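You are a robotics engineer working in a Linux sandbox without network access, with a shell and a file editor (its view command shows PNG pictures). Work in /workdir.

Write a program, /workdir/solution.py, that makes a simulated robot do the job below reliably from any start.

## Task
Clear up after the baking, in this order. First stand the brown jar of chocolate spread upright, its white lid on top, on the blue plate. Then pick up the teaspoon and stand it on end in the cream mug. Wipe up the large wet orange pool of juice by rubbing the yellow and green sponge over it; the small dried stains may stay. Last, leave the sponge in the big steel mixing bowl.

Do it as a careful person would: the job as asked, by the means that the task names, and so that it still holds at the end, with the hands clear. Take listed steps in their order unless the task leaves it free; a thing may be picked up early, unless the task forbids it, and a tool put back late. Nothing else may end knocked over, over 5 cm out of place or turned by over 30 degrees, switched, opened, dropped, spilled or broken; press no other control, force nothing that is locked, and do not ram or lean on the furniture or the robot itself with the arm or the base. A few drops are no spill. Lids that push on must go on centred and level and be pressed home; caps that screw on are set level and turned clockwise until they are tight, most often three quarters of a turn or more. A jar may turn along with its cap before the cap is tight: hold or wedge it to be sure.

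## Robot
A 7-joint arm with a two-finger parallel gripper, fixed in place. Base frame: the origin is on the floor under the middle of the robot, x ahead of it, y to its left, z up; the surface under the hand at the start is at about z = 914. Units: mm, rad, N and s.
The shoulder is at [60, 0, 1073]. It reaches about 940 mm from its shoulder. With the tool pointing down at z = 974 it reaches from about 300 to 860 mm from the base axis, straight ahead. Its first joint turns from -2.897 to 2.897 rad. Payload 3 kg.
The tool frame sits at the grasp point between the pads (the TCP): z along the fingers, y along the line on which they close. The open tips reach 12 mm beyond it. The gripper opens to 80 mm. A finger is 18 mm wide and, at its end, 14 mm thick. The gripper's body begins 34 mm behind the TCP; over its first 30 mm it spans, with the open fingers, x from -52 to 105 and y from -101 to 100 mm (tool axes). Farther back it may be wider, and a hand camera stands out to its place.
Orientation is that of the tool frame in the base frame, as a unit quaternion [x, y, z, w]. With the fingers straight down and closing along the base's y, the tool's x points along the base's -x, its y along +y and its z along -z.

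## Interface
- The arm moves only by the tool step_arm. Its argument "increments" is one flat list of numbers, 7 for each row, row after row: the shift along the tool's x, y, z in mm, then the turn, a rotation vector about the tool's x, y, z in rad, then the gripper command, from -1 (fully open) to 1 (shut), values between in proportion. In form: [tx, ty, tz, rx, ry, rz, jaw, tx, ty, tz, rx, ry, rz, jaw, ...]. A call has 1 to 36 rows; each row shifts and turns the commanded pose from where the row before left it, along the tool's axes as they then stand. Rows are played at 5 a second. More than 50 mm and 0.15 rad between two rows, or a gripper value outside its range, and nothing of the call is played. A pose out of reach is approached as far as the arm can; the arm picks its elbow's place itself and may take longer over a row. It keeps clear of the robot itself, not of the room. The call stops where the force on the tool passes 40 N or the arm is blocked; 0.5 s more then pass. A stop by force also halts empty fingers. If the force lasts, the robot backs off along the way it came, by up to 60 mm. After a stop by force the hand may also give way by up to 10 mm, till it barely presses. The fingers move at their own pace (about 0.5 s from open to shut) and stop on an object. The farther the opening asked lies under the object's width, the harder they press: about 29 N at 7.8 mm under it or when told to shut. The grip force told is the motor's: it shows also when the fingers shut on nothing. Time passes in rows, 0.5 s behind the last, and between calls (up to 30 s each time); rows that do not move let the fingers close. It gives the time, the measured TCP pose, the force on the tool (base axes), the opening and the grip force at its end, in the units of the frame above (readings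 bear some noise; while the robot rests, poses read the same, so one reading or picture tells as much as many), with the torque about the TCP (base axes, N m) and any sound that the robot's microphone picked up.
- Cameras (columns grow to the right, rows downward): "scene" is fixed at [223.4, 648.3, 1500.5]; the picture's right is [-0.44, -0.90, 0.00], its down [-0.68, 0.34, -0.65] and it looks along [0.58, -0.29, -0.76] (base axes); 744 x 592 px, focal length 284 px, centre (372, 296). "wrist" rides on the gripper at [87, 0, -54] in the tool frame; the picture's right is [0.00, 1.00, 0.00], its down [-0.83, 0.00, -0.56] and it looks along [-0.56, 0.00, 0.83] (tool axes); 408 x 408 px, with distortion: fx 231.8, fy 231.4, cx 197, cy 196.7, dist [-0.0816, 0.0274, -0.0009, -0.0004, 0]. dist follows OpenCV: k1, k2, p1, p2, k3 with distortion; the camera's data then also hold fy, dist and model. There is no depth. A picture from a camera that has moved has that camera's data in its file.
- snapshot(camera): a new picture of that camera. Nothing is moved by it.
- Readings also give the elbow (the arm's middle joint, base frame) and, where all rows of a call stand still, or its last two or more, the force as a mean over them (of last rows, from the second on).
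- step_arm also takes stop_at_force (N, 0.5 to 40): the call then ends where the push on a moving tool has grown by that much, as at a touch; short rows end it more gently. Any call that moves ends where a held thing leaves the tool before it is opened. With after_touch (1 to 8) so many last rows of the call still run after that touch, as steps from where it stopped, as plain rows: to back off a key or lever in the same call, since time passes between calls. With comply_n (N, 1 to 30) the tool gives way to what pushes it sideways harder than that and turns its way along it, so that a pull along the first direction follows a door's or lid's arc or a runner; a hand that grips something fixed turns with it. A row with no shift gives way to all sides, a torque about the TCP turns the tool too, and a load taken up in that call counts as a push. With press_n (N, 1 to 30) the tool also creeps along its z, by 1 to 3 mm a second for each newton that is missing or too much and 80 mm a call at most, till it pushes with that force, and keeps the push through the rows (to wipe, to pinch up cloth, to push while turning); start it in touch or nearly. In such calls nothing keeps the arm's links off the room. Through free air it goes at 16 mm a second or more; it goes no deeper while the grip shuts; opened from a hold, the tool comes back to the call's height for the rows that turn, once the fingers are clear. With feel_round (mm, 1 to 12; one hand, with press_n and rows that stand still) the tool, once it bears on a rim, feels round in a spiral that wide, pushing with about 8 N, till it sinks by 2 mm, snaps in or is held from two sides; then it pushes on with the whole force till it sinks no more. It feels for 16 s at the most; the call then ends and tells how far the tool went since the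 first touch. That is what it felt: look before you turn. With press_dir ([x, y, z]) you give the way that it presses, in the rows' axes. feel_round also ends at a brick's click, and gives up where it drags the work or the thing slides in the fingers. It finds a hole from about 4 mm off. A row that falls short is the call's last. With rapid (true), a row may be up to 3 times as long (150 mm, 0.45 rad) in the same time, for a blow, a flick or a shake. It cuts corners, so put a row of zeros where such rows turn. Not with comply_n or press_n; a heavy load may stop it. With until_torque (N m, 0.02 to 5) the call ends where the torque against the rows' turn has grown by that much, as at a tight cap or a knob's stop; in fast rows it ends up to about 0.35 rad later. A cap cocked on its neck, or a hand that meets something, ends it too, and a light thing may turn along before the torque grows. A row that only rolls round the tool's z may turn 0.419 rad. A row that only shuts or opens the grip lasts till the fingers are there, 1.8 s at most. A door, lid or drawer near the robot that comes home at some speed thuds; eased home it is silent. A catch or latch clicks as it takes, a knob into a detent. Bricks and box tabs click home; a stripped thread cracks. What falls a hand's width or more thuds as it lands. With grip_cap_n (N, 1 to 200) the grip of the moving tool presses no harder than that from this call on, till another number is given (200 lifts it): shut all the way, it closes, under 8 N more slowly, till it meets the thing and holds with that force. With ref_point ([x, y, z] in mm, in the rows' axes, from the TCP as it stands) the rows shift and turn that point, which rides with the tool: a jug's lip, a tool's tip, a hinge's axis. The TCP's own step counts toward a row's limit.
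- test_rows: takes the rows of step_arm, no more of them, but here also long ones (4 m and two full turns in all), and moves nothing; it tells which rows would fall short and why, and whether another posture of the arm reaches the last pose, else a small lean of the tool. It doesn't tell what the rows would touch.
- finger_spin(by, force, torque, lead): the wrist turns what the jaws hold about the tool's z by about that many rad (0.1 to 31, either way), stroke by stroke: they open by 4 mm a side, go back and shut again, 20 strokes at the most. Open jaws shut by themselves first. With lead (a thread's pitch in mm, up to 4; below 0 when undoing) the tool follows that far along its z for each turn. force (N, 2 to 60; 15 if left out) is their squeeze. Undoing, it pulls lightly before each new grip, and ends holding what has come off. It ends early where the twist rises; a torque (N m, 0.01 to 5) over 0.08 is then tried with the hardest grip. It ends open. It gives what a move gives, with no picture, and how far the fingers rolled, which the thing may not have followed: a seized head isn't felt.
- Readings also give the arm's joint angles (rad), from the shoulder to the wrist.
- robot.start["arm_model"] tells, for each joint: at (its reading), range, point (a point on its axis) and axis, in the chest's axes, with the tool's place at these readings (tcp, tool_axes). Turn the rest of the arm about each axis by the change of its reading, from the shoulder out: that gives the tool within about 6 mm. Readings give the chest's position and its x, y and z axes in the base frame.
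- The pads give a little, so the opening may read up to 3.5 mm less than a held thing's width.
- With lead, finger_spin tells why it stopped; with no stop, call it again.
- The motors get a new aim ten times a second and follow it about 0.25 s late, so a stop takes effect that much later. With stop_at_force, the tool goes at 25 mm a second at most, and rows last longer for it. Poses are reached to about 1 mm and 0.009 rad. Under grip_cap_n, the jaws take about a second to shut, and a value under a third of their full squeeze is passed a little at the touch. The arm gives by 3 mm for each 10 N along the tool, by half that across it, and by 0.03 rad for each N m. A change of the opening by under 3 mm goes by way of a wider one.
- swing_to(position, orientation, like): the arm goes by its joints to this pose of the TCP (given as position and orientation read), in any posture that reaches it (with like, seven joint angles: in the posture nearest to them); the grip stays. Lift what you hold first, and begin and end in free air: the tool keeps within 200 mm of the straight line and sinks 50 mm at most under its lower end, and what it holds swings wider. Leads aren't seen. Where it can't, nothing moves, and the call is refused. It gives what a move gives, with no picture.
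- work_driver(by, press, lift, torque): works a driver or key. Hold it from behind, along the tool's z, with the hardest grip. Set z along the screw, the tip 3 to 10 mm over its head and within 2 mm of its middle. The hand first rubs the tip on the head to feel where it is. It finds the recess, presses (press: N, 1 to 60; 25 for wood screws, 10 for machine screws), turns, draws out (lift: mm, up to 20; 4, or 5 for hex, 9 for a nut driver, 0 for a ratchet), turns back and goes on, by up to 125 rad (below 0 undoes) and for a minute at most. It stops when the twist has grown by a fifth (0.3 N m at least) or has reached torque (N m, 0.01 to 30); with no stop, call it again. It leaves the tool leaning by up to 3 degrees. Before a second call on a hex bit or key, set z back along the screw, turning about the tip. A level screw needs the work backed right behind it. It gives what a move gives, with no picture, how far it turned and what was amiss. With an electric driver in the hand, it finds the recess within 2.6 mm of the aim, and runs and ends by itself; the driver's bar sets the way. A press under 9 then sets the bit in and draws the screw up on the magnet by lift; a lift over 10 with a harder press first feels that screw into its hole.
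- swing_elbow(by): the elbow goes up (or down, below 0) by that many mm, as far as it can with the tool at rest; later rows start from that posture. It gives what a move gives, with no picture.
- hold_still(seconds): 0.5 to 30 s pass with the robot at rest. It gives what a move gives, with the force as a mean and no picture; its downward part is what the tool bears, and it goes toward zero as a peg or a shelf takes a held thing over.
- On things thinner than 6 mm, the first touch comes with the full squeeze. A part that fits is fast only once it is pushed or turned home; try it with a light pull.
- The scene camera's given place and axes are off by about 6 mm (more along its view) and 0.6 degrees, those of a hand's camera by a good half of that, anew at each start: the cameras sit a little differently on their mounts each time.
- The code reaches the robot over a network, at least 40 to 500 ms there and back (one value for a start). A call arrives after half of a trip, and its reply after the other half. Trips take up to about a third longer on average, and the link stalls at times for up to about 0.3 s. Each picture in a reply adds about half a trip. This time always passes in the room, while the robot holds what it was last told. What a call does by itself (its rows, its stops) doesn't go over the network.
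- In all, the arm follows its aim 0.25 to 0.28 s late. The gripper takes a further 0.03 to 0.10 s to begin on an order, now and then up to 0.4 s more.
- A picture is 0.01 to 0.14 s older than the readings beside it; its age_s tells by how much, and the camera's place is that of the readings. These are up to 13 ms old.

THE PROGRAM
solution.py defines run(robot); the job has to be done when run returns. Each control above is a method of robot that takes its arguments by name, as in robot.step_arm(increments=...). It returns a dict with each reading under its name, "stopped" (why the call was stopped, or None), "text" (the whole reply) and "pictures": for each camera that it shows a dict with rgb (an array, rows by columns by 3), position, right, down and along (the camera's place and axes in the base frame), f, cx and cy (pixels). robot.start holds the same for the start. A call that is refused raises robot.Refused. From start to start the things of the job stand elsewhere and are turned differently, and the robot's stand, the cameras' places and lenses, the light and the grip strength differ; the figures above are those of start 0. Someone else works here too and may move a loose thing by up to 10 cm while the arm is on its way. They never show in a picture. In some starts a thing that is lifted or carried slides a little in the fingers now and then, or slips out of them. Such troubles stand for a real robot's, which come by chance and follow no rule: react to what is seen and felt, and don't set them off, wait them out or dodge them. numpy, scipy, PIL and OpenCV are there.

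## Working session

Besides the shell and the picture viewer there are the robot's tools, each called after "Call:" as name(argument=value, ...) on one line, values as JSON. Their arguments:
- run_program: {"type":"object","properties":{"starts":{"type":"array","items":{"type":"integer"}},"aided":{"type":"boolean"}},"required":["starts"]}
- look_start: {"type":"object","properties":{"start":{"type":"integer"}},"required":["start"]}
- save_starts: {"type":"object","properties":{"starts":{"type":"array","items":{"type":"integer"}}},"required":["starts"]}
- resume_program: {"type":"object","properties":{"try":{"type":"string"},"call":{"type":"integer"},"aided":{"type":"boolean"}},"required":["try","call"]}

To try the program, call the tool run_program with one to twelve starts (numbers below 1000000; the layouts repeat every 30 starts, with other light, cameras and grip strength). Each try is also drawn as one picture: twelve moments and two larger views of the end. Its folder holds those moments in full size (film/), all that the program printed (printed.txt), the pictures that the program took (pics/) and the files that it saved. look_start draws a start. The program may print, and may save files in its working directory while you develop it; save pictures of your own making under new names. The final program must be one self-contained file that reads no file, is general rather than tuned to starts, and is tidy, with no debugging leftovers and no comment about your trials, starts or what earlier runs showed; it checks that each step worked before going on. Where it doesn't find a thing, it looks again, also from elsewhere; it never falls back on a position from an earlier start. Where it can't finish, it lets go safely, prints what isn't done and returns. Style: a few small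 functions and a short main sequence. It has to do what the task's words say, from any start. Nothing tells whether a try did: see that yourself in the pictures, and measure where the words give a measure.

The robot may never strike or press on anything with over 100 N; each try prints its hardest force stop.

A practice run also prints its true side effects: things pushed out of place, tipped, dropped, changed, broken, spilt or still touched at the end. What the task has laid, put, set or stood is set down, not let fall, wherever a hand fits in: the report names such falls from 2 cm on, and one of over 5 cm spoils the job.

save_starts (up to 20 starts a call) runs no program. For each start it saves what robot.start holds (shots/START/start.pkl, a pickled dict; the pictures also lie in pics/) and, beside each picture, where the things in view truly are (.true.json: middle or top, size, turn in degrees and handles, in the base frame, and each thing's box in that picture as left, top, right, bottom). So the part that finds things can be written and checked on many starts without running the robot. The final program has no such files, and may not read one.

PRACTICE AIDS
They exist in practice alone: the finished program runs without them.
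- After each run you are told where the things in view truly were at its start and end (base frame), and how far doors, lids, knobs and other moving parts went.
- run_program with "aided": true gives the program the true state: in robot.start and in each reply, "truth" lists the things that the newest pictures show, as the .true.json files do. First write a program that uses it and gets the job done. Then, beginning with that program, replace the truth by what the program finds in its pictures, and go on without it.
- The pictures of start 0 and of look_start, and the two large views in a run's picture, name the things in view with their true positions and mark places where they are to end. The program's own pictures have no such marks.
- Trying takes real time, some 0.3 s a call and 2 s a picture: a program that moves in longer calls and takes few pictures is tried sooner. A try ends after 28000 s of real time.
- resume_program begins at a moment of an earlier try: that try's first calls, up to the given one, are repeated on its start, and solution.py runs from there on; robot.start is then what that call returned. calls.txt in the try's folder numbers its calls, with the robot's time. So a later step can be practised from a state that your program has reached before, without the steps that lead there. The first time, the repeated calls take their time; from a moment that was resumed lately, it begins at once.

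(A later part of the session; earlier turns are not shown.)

View /workdir/dev/m.png

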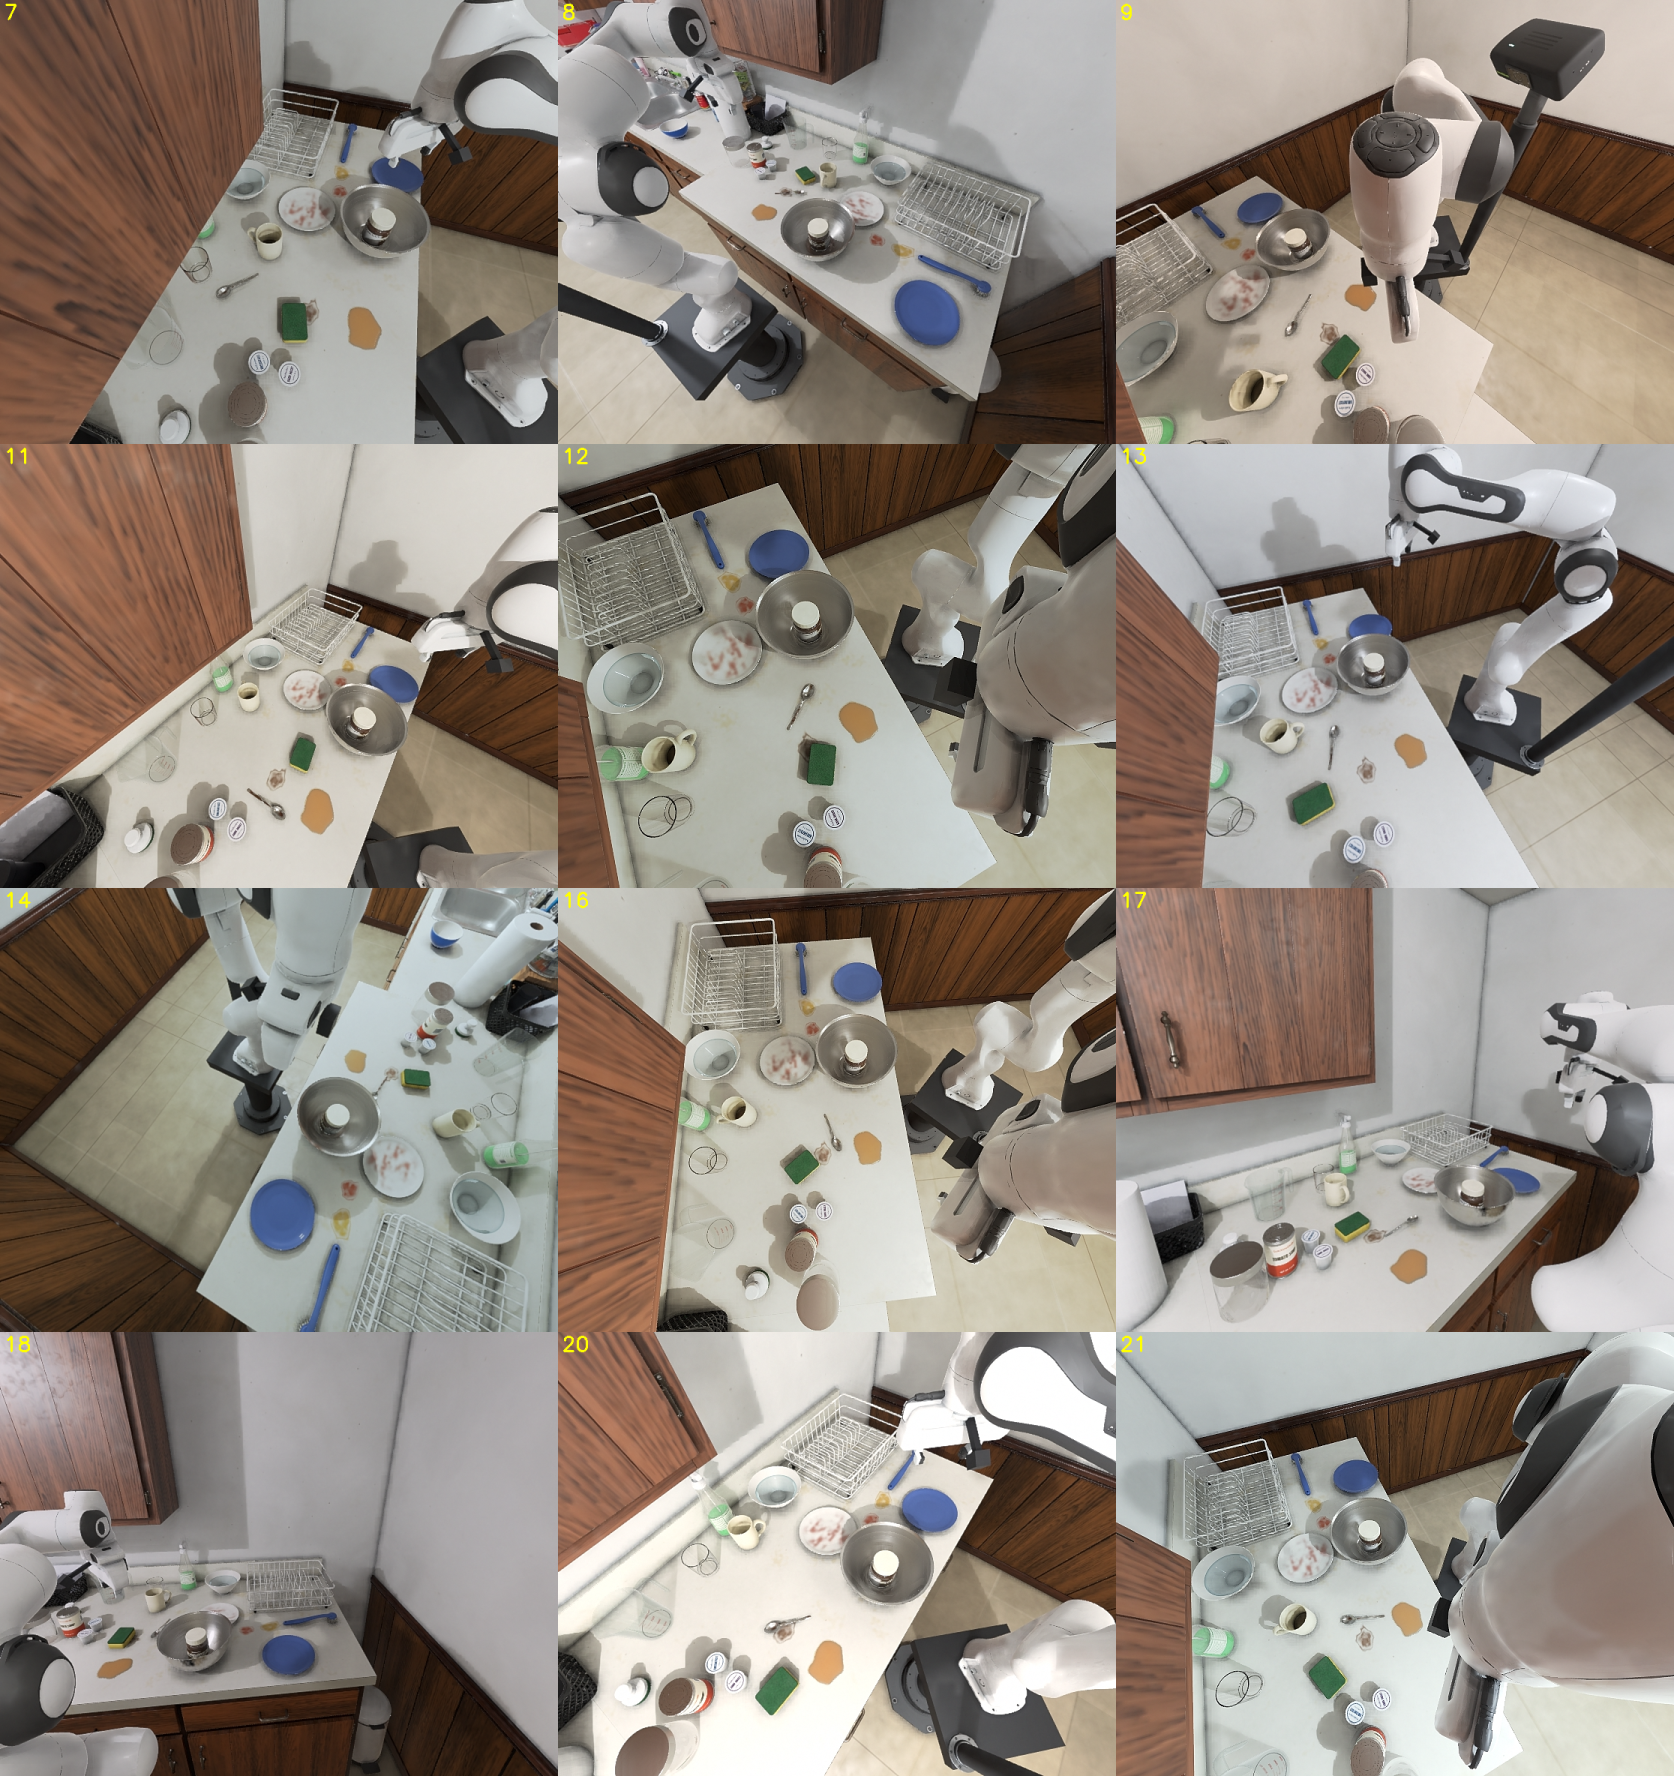

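```bash
cd /workdir; cat > dev/util.py <<'E'
import json,pickle,numpy as np,cv2
def load(s): return pickle.load(open(f'/workdir/shots/{s}/start.pkl','rb'))
def truth(s):
    T={}
    for c in('scene','wrist'):
        for x in json.load(open(f'/workdir/shots/{s}/pics/000_{c}.true.json'))['things']: T.setdefault(x['name'],x)
    return T
def cframe(s):
    b=truth(s)['steel mixing bowl'];a=np.radians(b['yaw']+90)
    R=np.array([[np.cos(a),np.sin(a),0],[-np.sin(a),np.cos(a),0],[0,0,1]]);c=np.array([*b['centre'][:2],0])
    return R,c
def ray(p,u,v):
    d=p['along']+p['right']*(u-p['cx'])/p['f']+p['down']*(v-p['cy'])/p['f'];return p['position'],d/np.linalg.norm(d)
def tri(obs):
    A=np.zeros((3,3));b=np.zeros(3);L=[]
    for s,u,v in obs:
        R,c=cframe(s);o,d=ray(load(s)['pictures']['scene'],u,v);o=R@(o-c);d=R@d
        M=np.eye(3)-np.outer(d,d);A+=M;b+=M@o;L.append((M,o))
    x=np.linalg.solve(A,b);return x.round(),[round(np.linalg.norm(M@(x-o))) for M,o in L]
def mont(ims,cols):
    h=max(i.shape[0] for i in ims);w=max(i.shape[1] for i in ims)
    rows=(len(ims)+cols-1)//cols
    o=np.zeros((rows*h,cols*w,3),np.uint8)
    for k,i in enumerate(ims): o[k//cols*h:k//cols*h+i.shape[0],k%cols*w:k%cols*w+i.shape[1]]=i
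    return o
E
cd dev; python3 - <<'E'
from util import *
print('cabinet corner',tri([(0,323,160),(3,487,166),(6,226,184),(4,201,211)]))
print('cab back corner',tri([(3,560,143),(6,284,140)]))
print('room corner',tri([(0,375,150),(6,567,304),(4,286,93)]))
print('bottle top',tri([(0,238,252),(3,520,208),(6,293,198)]))
for s in range(40):
    T=truth(s);d=load(s);m=T['mug'];h=np.array(m['handles'][0][:2]);c=np.array(m['centre'][:2])
    print(s,int(np.hypot(c[0]-60,c[1])),T['steel mixing bowl']['foot_top_z'][0],round(d['pictures']['wrist']['f']),d['pictures']['wrist']['rgb'].shape[0],round(np.linalg.norm(h-c)),end=' | ')
ims=[]
for s,(x,y) in [(0,(570,60)),(1,(400,90)),(13,(310,20)),(3,(170,50)),(4,(360,60)),(5,(390,150)),(12,(500,250)),(17,(540,100))]:
    i=load(s)['pictures']['scene']['rgb'][y:y+200,x:x+200,::-1];ims.append(cv2.resize(i,None,fx=2,fy=2,interpolation=cv2.INTER_CUBIC))
for s in (4,7,10,21): ims.append(load(s)['pictures']['wrist']['rgb'][:,:,::-1])
cv2.imwrite('m.png',mont(ims,4))
E
```

```text
cabinet corner (array([ 322.,  156., 1351.]), [10, 8, 3, 1])
cab back corner (array([ 668.,  171., 1343.]), [3, 3])
room corner (array([ 625., -986.,  873.]), [8, 13, 20])
bottle top (array([ 556.,  146., 1162.]), [39, 10, 33])
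0 769 914.0 232 408 54 | 1 730 914.0 232 408 53 | 2 795 914.0 232 408 53 | 3 863 914.0 232 408 54 | 4 862 914.0 232 408 53 | 5 761 914.0 232 408 54 | 6 639 914.0 232 408 54 | 7 758 914.0 232 408 53 | 8 646 914.0 232 408 54 | 9 754 914.0 232 408 54 | 10 824 914.0 232 408 53 | 11 836 914.0 232 408 54 | 12 806 914.0 232 408 54 | 13 764 914.0 232 408 54 | 14 796 914.0 232 408 53 | 15 821 914.0 232 408 53 | 16 897 914.0 232 408 54 | 17 773 914.0 232 408 53 | 18 799 914.0 232 408 53 | 19 809 914.0 232 408 53 | 20 879 914.0 232 408 53 | 21 696 914.0 232 408 53 | 22 818 914.0 232 408 53 | 23 885 914.0 232 408 54 | 24 760 914.0 232 408 54 | 25 819 914.0 232 408 54 | 26 735 914.0 232 408 54 | 27 789 914.0 232 408 54 | 28 687 914.0 232 408 53 | 29 703 914.0 232 408 53 | 30 769 914.0 232 408 53 | 31 730 914.0 232 408 54 | 32 795 914.0 232 408 53 | 33 863 914.0 232 408 54 | 34 862 914.0 232 408 53 | 35 761 914.0 232 408 54 | 36 639 914.0 232 408 54 | 37 759 914.0 232 408 53 | 38 646 914.0 232 408 54 | 39 754 914.0 232 408 53 | 
```

View /workdir/dev/m.png

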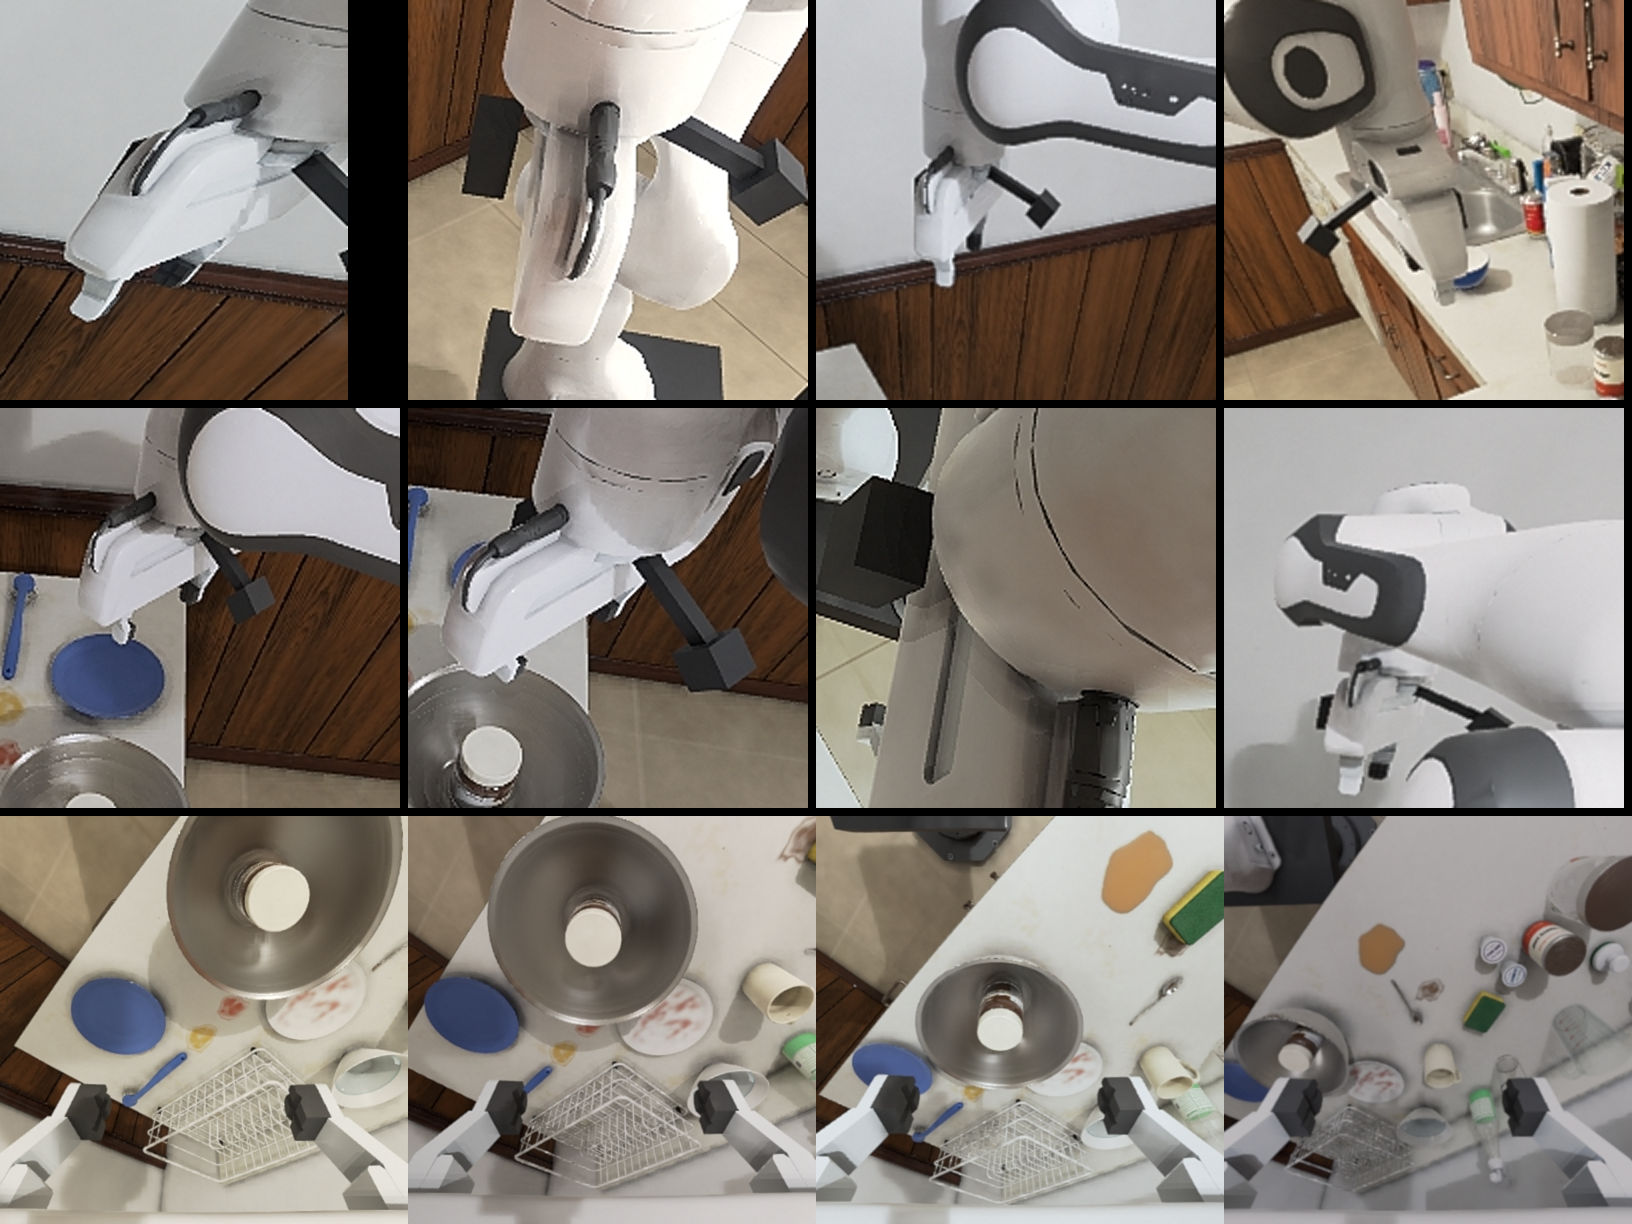

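```bash
cd /workdir
cat > solution.py <<'E'
import numpy as np, time
from scipy.spatial.transform import Rotation as Rot

def down(yaw):
    c,s=np.cos(yaw),np.sin(yaw)
    return np.array([[-c,-s,0],[-s,c,0],[0,0,-1.]])

class Arm:
    def __init__(s,robot):
        s.r=robot;s.last=robot.start;s.jaw=-1
    @property
    def p(s): return np.array(s.last['position'])
    @property
    def R(s): return Rot.from_quat(s.last['orientation']).as_matrix()
    def go(s,p,R=None,step=40,turn=.14,**kw):
        p=np.array(p,float);R=s.R if R is None else R
        w=Rot.from_matrix(s.R.T@R).as_rotvec();d=p-s.p
        n=int(max(1,np.ceil(np.linalg.norm(d)/step),np.ceil(np.linalg.norm(w)/turn)))
        rows=[];Rk=s.R
        for k in range(n):
            rows+= [*(Rk.T@d/n),*(w/n),s.jaw];Rk=Rk@Rot.from_rotvec(w/n).as_matrix()
        s.last=s.r.step_arm(increments=[float(x) for x in rows],**kw)
        print('go',p.round(1),'err',(s.p-p).round(1),np.degrees(Rot.from_matrix(s.R@R.T).as_rotvec()).round(2),'t',s.last['time'],'stop',s.last['stopped'],'F',s.last['ft_force'],'w',s.last['width'],s.last['grasp_force'],'q',s.last['joint angles'],list(s.last['pictures']))
        return s.last
    def grip(s,jaw,**kw):
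        s.jaw=jaw;s.last=s.r.step_arm(increments=[0,0,0,0,0,0,jaw]*3,**kw);print('grip',s.last['text'].replace('\n','; '))

def run(robot):
    a=Arm(robot)
    T={}
    for x in robot.start['truth']: T.setdefault(x['name'],x)
    jar=np.array(T['choc spread jar']['centre']);plate=np.array(T['side plate']['centre'])
    az=np.arctan2(jar[1],jar[0]-60)
    r=a.go([*jar[:2],1180],down(az));print(r.keys());print(r['text'])
    r=robot.snapshot(camera='wrist');print(r.keys());print(r['text'])
    a.go([*jar[:2],1180],down(az))
    a.go([*jar[:2],1120],down(az-1.5));robot.snapshot(camera='wrist')
    a.go([*jar[:2],1120],down(az+1.5));robot.snapshot(camera='wrist')
    a.go([*jar[:2],1060],down(az));robot.snapshot(camera='wrist')
    a.go([*jar[:2],1060],down(az))
    print(robot.test_rows(increments=[-600,0,0,0,0,0,-1]))
    a.go([*jar[:2],1018],down(az),stop_at_force=6);robot.snapshot(camera='wrist')
    a.grip(1)
    a.go([*jar[:2],1165],down(az),step=25);robot.snapshot(camera='wrist')
    print(robot.hold_still(seconds=1)['text'])
    a.go([*plate[:2],1165],down(az),step=25);robot.snapshot(camera='wrist')
    a.go([*plate[:2],1045],down(az),step=25);robot.snapshot(camera='wrist')
    a.go([*plate[:2],1005],down(az),step=3,stop_at_force=3)
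    print(robot.hold_still(seconds=1)['text'])
    a.grip(-1)
    a.go([*plate[:2],1150],down(az),step=25);robot.snapshot(camera='wrist')
    a.go([*jar[:2],1200],down(az));robot.snapshot(camera='wrist');robot.snapshot(camera='scene')
    sp=np.array(T['teaspoon']['centre']);az=np.arctan2(sp[1],sp[0]-60)
    a.go([*sp[:2],1150],down(az));robot.snapshot(camera='wrist')
    a.go([*sp[:2],1050],down(az));robot.snapshot(camera='wrist')
    a.go([*sp[:2],990],down(np.radians(T['teaspoon']['yaw'])+np.pi));robot.snapshot(camera='wrist')
    a.go([*sp[:2],1150],down(az))
E
```

```text
(no output)
```

Call:
run_program(starts=[0], aided=true)

```text
start 0: the program ran to its end; ended at 55 s after 36 calls; force stops 0; side effects: top sponge was laid on the spill, not wiped over it; spoon was dragged, not carried; picture: runs/003_start0/film.png
truly, at the start (base frame, mm): choc spread jar middle [453.0, 212.0, 973.0], turned -45.0 degrees; side plate middle [741.0, -85.0, 924.0], turned -62.0 degrees; teaspoon middle [363.0, 464.0, 921.0], turned -177.0 degrees; mug middle [548.0, 595.0, 961.0], turned -66.0 degrees; sponge middle [395.0, 676.0, 930.0]; steel mixing bowl middle [453.0, 212.0, 976.0], turned -45.0 degrees; lid middle [453.0, 212.0, 1021.0], turned -45.0 degrees
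truly, at the end (base frame, mm): teaspoon middle [398.0, 399.0, 921.0], turned -174.0 degrees; mug middle [548.0, 595.0, 961.0], turned -66.0 degrees; sponge middle [395.0, 676.0, 930.0]; steel mixing bowl middle [453.0, 212.0, 976.0], turned -45.0 degrees; coffee pod middle [219.0, 651.0, 936.0], turned -45.0 degrees; coffee pod middle [272.0, 704.0, 936.0], turned -5.0 degrees; can lid middle [205.0, 757.0, 1024.0], turned -45.0 degrees; food can middle [205.0, 757.0, 968.0], turned -45.0 degrees; side plate middle [651.0, 354.0, 924.0], turned -45.0 degrees; tumbler middle [580.0, 764.0, 960.0], turned -45.0 degrees; degreaser spray head middle [738.0, 710.0, 1054.0], turned -45.0 degrees
] [ 0.06 -0.22 -0.22] t 29.6 stop None F [-0.8, -0.5, -6.3] w 72.3 29.0 q [0.003, 0.433, -0.175, 1.236, 0.075, 1.477, -0.654] []
go [ 741.  -85. 1045.] err [-0.2 -1.1  0.9] [ 0.2  -0.31 -0.22] t 31.9 stop None F [-0.4, -0.1, -5.6] w 72.3 28.7 q [0.051, 0.454, -0.218, 1.515, 0.105, 1.18, -0.677] []
go [ 741.  -85. 1005.] err [-1.2 -0.3 14.8] [-0.08  0.33  0.15] t 35.1 stop stopped in row 11: the force on the tool changed by as much as was asked; the commanded pose now lies on the row's line, as far along as the tool got F [0.7, 0.3, -4.8] w 72.3 29.2 q [0.049, 0.475, -0.213, 1.546, 0.105, 1.134, -0.682] []
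time: 36.9
position: [739.8, -85.4, 1019.8]
orientation: [-0.246, 0.969, 0.0, -0.003]
ft_force: [-0.7, 0.4, -6.1]
mean force: [-0.27, 0.0, -5.64]
wrist_torque: [0.01, -0.01, -0.02]
width: 72.3
grasp_force: 29.1
joint angles: [0.049, 0.476, -0.213, 1.546, 0.105, 1.136, -0.682]
elbow: [275.4, -7.9, 1318.2]
chest position: [0.1, -0.1, 1073.1]
chest axes: [[1.0, 0.0, -0.0001], [0.0, 1.0, 0.0], [0.0001, 0.0, 1.0]]
grip time: 38.3; position: [739.8, -85.4, 1019.9]; orientation: [-0.246, 0.969, 0.0, -0.003]; ft_force: [0.0, 0.5, -0.8]; mean force: [0.03, 0.17, -1.16]; wrist_torque: [-0.01, -0.04, -0.01]; width: 80.1; grasp_force: 0.1; joint angles: [0.049, 0.476, -0.213, 1.546, 0.105, 1.136, -0.682]; elbow: [275.4, -7.9, 1318.2]; joints allow a turn about the tool's z of: [2.967, -3.142]; chest position: [0.0, -0.1, 1073.1]; chest axes: [[1.0, 0.0, 0.0], [0.0, 1.0, 0.0], [0.0, 0.0, 1.0]]
go [ 741.  -85. 1150.] err [-0.7 -0.2 -0.1] [-0.03  0.11  0.15] t 40.3 stop None F [-0.5, -0.1, -0.1] w 80.1 0.0 q [0.031, 0.436, -0.211, 1.274, 0.087, 1.442, -0.668] []
go [ 453.  212. 1200.] err [ 2.1 -0.1  0.1] [0.   0.   0.03] t 44.4 stop None F [0.3, 0.3, 0.1] w 80.1 0.1 q [0.36, -0.356, 0.113, 2.114, 0.04, 1.384, -0.038] []
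go [ 363.  464. 1150.] err [-0.2  0.4 -0.2] [-0.15 -0.21  0.12] t 47.3 stop None F [0.4, 0.0, 0.6] w 80.1 0.2 q [0.583, -0.026, 0.407, 1.894, 0.007, 1.272, -0.007] []
go [ 363.  464. 1050.] err [-0.4  0.9 -1. ] [ 0.11 -0.2   0.02] t 49.1 stop None F [0.8, 0.3, -0.4] w 80.1 0.0 q [0.586, 0.045, 0.414, 2.079, -0.023, 1.019, 0.016] []
go [363. 464. 990.] err [-0.5  0.2  0.2] [ 0.11  0.23 -0.36] t 52.5 stop None F [-0.5, 0.2, -0.1] w 80.1 0.1 q [0.621, 0.12, 0.377, 2.147, -0.052, 0.885, 0.983] []
go [ 363.  464. 1150.] err [0.2 0.4 0.2] [-0.11  0.2   0.38] t 55.1 stop None F [0.5, 0.4, 0.6] w 80.1 0.1 q [0.59, -0.023, 0.398, 1.888, 0.012, 1.278, -0.014] []
```

```bash
cd /workdir; ls runs/003_start0 runs/003_start0/pics | head -60; head -c 5500 runs/003_start0/printed.txt; cat runs/003_start0/calls.txt | head -12 | cut -c1-200
```

```text
runs/003_start0:
calls.txt
film
film.png
pics
printed.txt
solution.py

runs/003_start0/pics:
000_scene.json
000_scene.png
000_wrist.json
000_wrist.png
002_wrist.json
002_wrist.png
006_wrist.json
006_wrist.png
009_wrist.json
009_wrist.png
011_wrist.json
011_wrist.png
016_wrist.json
016_wrist.png
020_wrist.json
020_wrist.png
024_wrist.json
024_wrist.png
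026_wrist.json
026_wrist.png
033_wrist.json
033_wrist.png
035_wrist.json
035_wrist.png
036_scene.json
036_scene.png
038_wrist.json
038_wrist.png
040_wrist.json
040_wrist.png
043_wrist.json
043_wrist.png
go [ 453.  212. 1180.] err [ 0.1 -0.3  0.5] [-0.06  0.22  0.26] t 1.5 stop None F [0.0, 0.6, 0.6] w 80.0 0.1 q [0.368, -0.36, 0.108, 2.166, 0.038, 1.339, -0.038] []
dict_keys(['stopped', 'text', 'time', 'position', 'orientation', 'ft_force', 'wrist_torque', 'width', 'grasp_force', 'joint angles', 'elbow', "joints allow a turn about the tool's z of", 'chest position', 'chest axes', 'truth', 'pictures'])
time: 1.5
position: [453.1, 211.7, 1180.5]
orientation: [-0.247, 0.969, 0.0, -0.002]
ft_force: [0.0, 0.6, 0.6]
wrist_torque: [-0.04, 0.04, -0.01]
width: 80.0
grasp_force: 0.1
joint angles: [0.368, -0.36, 0.108, 2.166, 0.038, 1.339, -0.038]
elbow: [27.9, -4.5, 1397.4]
joints allow a turn about the tool's z of: [2.269, -3.84]
chest position: [0.1, 0.0, 1073.1]
chest axes: [[1.0, 0.0, -0.0002], [0.0, 1.0, -0.0001], [0.0002, 0.0001, 1.0]]
dict_keys(['stopped', 'text', 'taken', 'truth', 'pictures'])
taken
go [ 453.  212. 1180.] err [-0.5 -0.4  0.1] [-0.17 -0.28 -0.44] t 3.0 stop None F [-0.6, -0.6, 0.1] w 80.0 0.0 q [0.367, -0.365, 0.112, 2.173, 0.035, 1.328, -0.024] []
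go [ 453.  212. 1120.] err [ 0.6  0.4 -0.9] [ 0.26 -0.01 -0.14] t 6.0 stop None F [0.4, -0.8, 0.3] w 80.0 0.0 q [0.147, -0.356, 0.314, 2.304, 0.12, 1.18, 1.401] []
go [ 453.  212. 1120.] err [ 0.2  0.9 -1.1] [-0.16 -0.03  0.46] t 11.5 stop None F [0.3, 0.2, -0.6] w 80.0 0.0 q [0.548, -0.339, -0.045, 2.306, -0.019, 1.173, -1.489] []
go [ 453.  212. 1060.] err [ 0.2  0.2 -0.8] [-0.2   0.31 -0.47] t 14.9 stop None F [0.5, 0.1, 0.2] w 80.0 0.0 q [0.346, -0.288, 0.143, 2.412, 0.049, 1.021, -0.03] []
go [ 453.  212. 1060.] err [0.3 0.1 0.8] [0.33 0.08 0.37] t 16.3 stop None F [0.1, 0.5, -0.1] w 80.0 0.0 q [0.347, -0.293, 0.138, 2.416, 0.054, 1.016, -0.049] []
{'stopped': None, 'text': 'would fall short: row 1 (row 1: the arm is stretched; short by 265.0 mm and 0.0 rad; no clear posture reaches the last pose from here)', 'would fall short': 'row 1 (row 1: the arm is stretched; short by 265.0 mm and 0.0 rad; no clear posture reaches the last pose from here)', 'truth': [{'name': 'choc spread jar', 'centre': [453.0, 212.0, 973.0], 'size': [78.0, 78.0, 110.0], 'yaw': -45.0, 'tilt': 0, 'foot_top_z': [918.0, 1028.0]}, {'name': 'side plate', 'centre': [741.0, -85.0, 924.0], 'size': [200.0, 197.0, 20.0], 'yaw': -62.0, 'tilt': 0, 'foot_top_z': [914.0, 934.0]}, {'name': 'teaspoon', 'centre': [363.0, 464.0, 921.0], 'size': [140.0, 29.0, 14.0], 'yaw': -177.0, 'tilt': 0, 'foot_top_z': [914.0, 928.0], 'handles': [[383.0, 465.0, 921.0]]}, {'name': 'mug', 'centre': [548.0, 595.0, 961.0], 'size': [116.0, 78.0, 95.0], 'yaw': -66.0, 'tilt': 0, 'foot_top_z': [914.0, 1009.0], 'handles': [[570.0, 546.0, 969.0]]}, {'name': 'sponge', 'centre': [395.0, 676.0, 930.0], 'corners': [[405.0, 729.0, 943.0], [350.0, 706.0, 917.0], [384.0, 623.0, 917.0], [440.0, 646.0, 931.0]], 'top_z': 946.0}, {'name': 'steel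 mixing bowl', 'centre': [453.0, 212.0, 976.0], 'size': [260.0, 256.0, 125.0], 'yaw': -45.0, 'tilt': 0, 'foot_top_z': [914.0, 1039.0]}, {'name': 'lid', 'centre': [453.0, 212.0, 1021.0], 'size': [74.0, 73.0, 20.0], 'yaw': -45.0, 'tilt': 0, 'foot_top_z': [1011.0, 1031.0]}, {'name': 'side plate', 'centre': [651.0, 354.0, 924.0], 'size': [200.0, 197.0, 20.0], 'yaw': -45.0, 'tilt': 0, 'foot_top_z': [914.0, 934.0]}], 'pictures': {}}
go [ 453.  212. 1018.] err [-0.1 -0.6 -0.6] [ 0.08 -0.33  0.01] t 19.1 stop None F [-0.1, 0.0, 0.8] w 80.0 0.0 q [0.344, -0.241, 0.148, 2.484, 0.044, 0.89, -0.033] []
grip time: 21.1; position: [452.7, 211.5, 1017.2]; orientation: [-0.244, 0.97, -0.001, 0.004]; ft_force: [1.0, -1.0, 0.5]; mean force: [-0.12, 0.21, 0.11]; wrist_torque: [-0.03, -0.03, -0.03]; width: 72.4; grasp_force: 29.2; joint angles: [0.344, -0.243, 0.148, 2.485, 0.042, 0.89, -0.03]; elbow: [58.9, 14.6, 1398.1]; joints allow a turn about the tool's z of: [2.094, -3.665]; chest position: [0.0, -0.1, 1073.1]; chest axes: [[1.0, 0.0, 0.0], [0.0, 1.0, 0.0], [0.0, 0.0, 1.0]]
go [ 453.  212. 1165.] err [ 1.  -0.6 -0.3] [-0.2   0.31  0.37] t 23.2 stop None F [0.7, 0.3, -6.5] w 72.3 29.6 q [0.34, -0.356, 0.133, 2.199, 0.047, 1.302, -0.049] []
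time: 25.4
position: [453.8, 212.2, 1164.8]
orientation: [-0.246, 0.969, -0.002, -0.002]
ft_force: [1.1, 0.8, -6.4]
mean force: [0.04, 0.12, -6.42]
wrist_torque: [0.01, 0.0, -0.01]
width: 72.3
grasp_force: 28.8
joint angles: [0.34, -0.356, 0.134, 2.201, 0.047, 1.3, -0.044]
elbow: [23.1, -1.8, 1400.7]
chest position: [0.1, -0.1, 1073.1]
chest axes: [[1.0, 0.0, -0.0001], [0.0, 1.0, 0.0], [0.0001, 0.0, 1.0]]
go [ 741.  -85. 1165.] err [-1.3  0.3  0.2] [ 0.06 -0.22 -0.22] t 29.6 stop None F [-0.8, -0.5, -6.3] w 72.3 29.0 q [0.003, 0.433, -0.175, 1.236, 0.075, 1.477, -0.654] []
go [ 741.  -85. 1045.] err [-0.2 -1.1  0.9] [ 0.2  -0.31 -0.22] t 31.9 stop None F [-0.4, -0.1, -5.6] w 72.3 28.7 q [0.051, 0.454, -0.218, 1.515, 0.105, 1.18, -0.677] []
go [ 741.  -85. 1005.] err [-1.2 -0.3 14.8] [-0.08  0.33  0.15] t 35.1 stop stopped in row 11: the force on the tool changed by as much as was asked; the commanded pose now lies on the row's line, as far along as the tool got F [0.7, 0.3, -4.8] w 72.3 29.2 q [0.049, 0.475, -0.213, 1.546, 0.105, 1.134, -0.682] []
time: 36.9
position: [739.8, -85.4, 1019.8]
orientation: [-0.246, 0.969, 0.0, -0.003]
ft_force: [-0.7, 0.4, -6.1]
mean force: [-0.27, 0.0, -5.64]
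wrist_torque: [0.01, -0.01, -0.02]
width: 72.3
grasp_force: 29.1
joint angles: [0.049, 0.476, -0.213, 1.546, 0.105, 1.136, -0.682]
elbow: [275.4, -7.9, 1318.2]
che1 1.5 s step_arm
2 1.7 s snapshot
3 3.0 s step_arm
4 6.0 s step_arm
5 6.2 s snapshot
6 11.5 s step_arm
7 11.8 s snapshot
8 14.9 s step_arm
9 15.2 s snapshot
10 16.3 s step_arm
11 16.6 s test_rows
12 19.1 s step_arm
```

View /workdir/runs/003_start0/film.png

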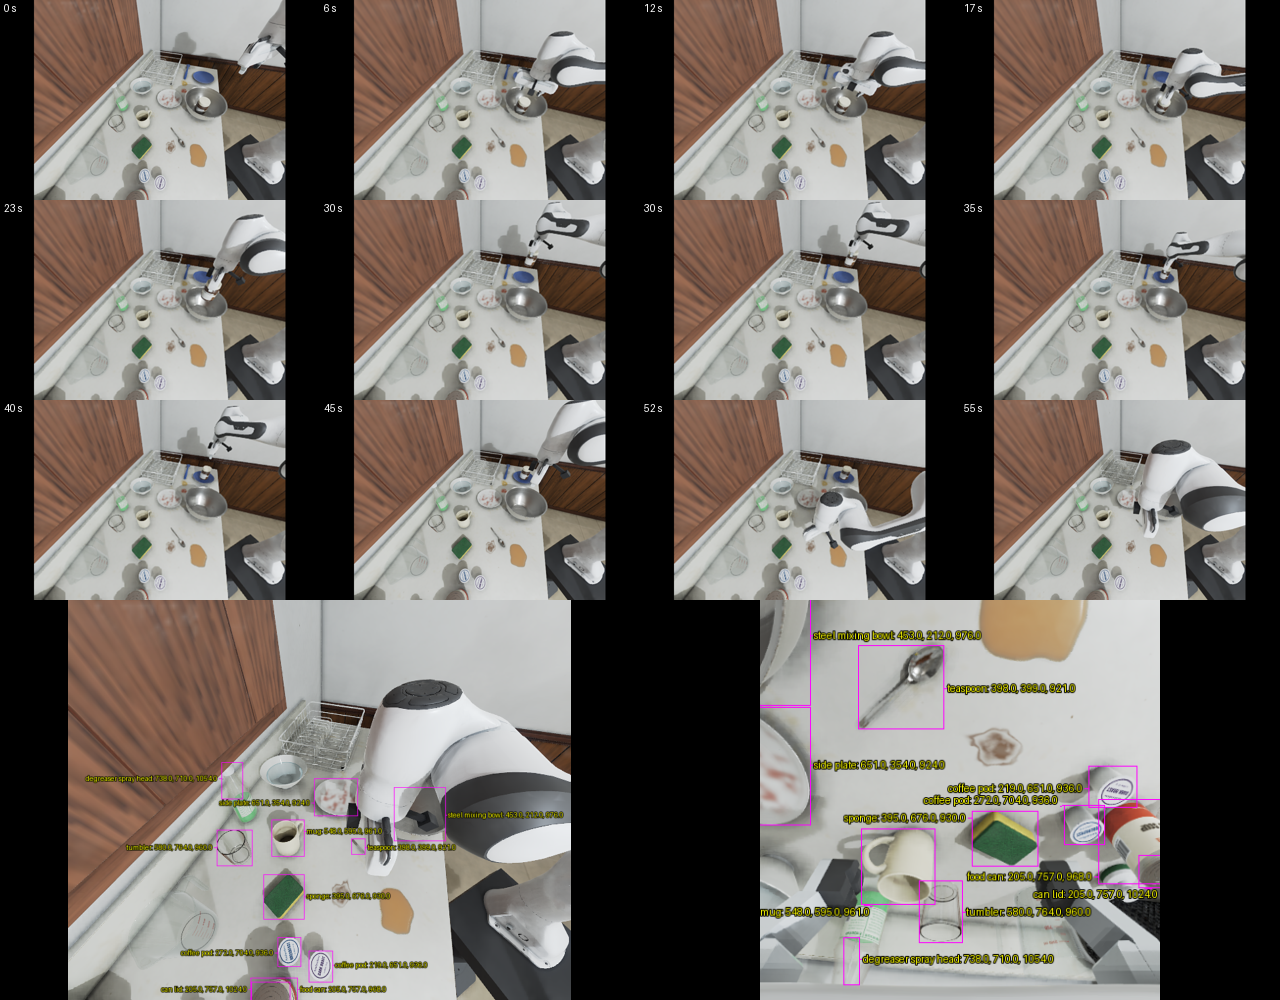

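```bash
cd /workdir; cat > dev/pm.py <<'E'
import sys,glob,cv2,os
sys.path.insert(0,'/workdir/dev')
from util import mont
run=glob.glob(f'/workdir/runs/{sys.argv[1]}_*')[0]
fs=sorted(glob.glob(run+'/pics/*_wrist.png'))
cols=4;sc=1
if len(sys.argv)>2:
    sel=sys.argv[2]
    if ':' in sel:
        a,b=sel.split(':');fs=fs[int(a or 0):int(b) if b else None]
    else:
        fs=[glob.glob(run+'/pics/%03d_*.png'%int(k))[-1] for k in sel.split(',')]
if len(sys.argv)>3: cols=int(sys.argv[3])
if len(sys.argv)>4: sc=float(sys.argv[4])
ims=[]
for f in fs:
    i=cv2.imread(f);i=cv2.resize(i,None,fx=sc,fy=sc,interpolation=cv2.INTER_AREA if sc<1 else cv2.INTER_CUBIC);cv2.putText(i,os.path.basename(f)[:3],(3,18),0,.6,(0,0,255),2);ims.append(i)
cv2.imwrite('/workdir/dev/m.png',mont(ims,cols))
E
python3 dev/pm.py 003 1: 4; cat runs/003_start0/pics/011_wrist.json
```

```text
{"position": [377.2, 172.2, 1114.3], "right": [-0.4709, 0.8822, -0.0001], "down": [0.7323, 0.3909, 0.5576], "along": [0.4919, 0.2625, -0.8301], "f": 231.8, "cx": 197.0, "cy": 196.7, "fy": 231.4, "dist": [-0.0816, 0.0274, -0.0009, -0.0004, 0], "model": "radial", "age_s": 0.037}
```

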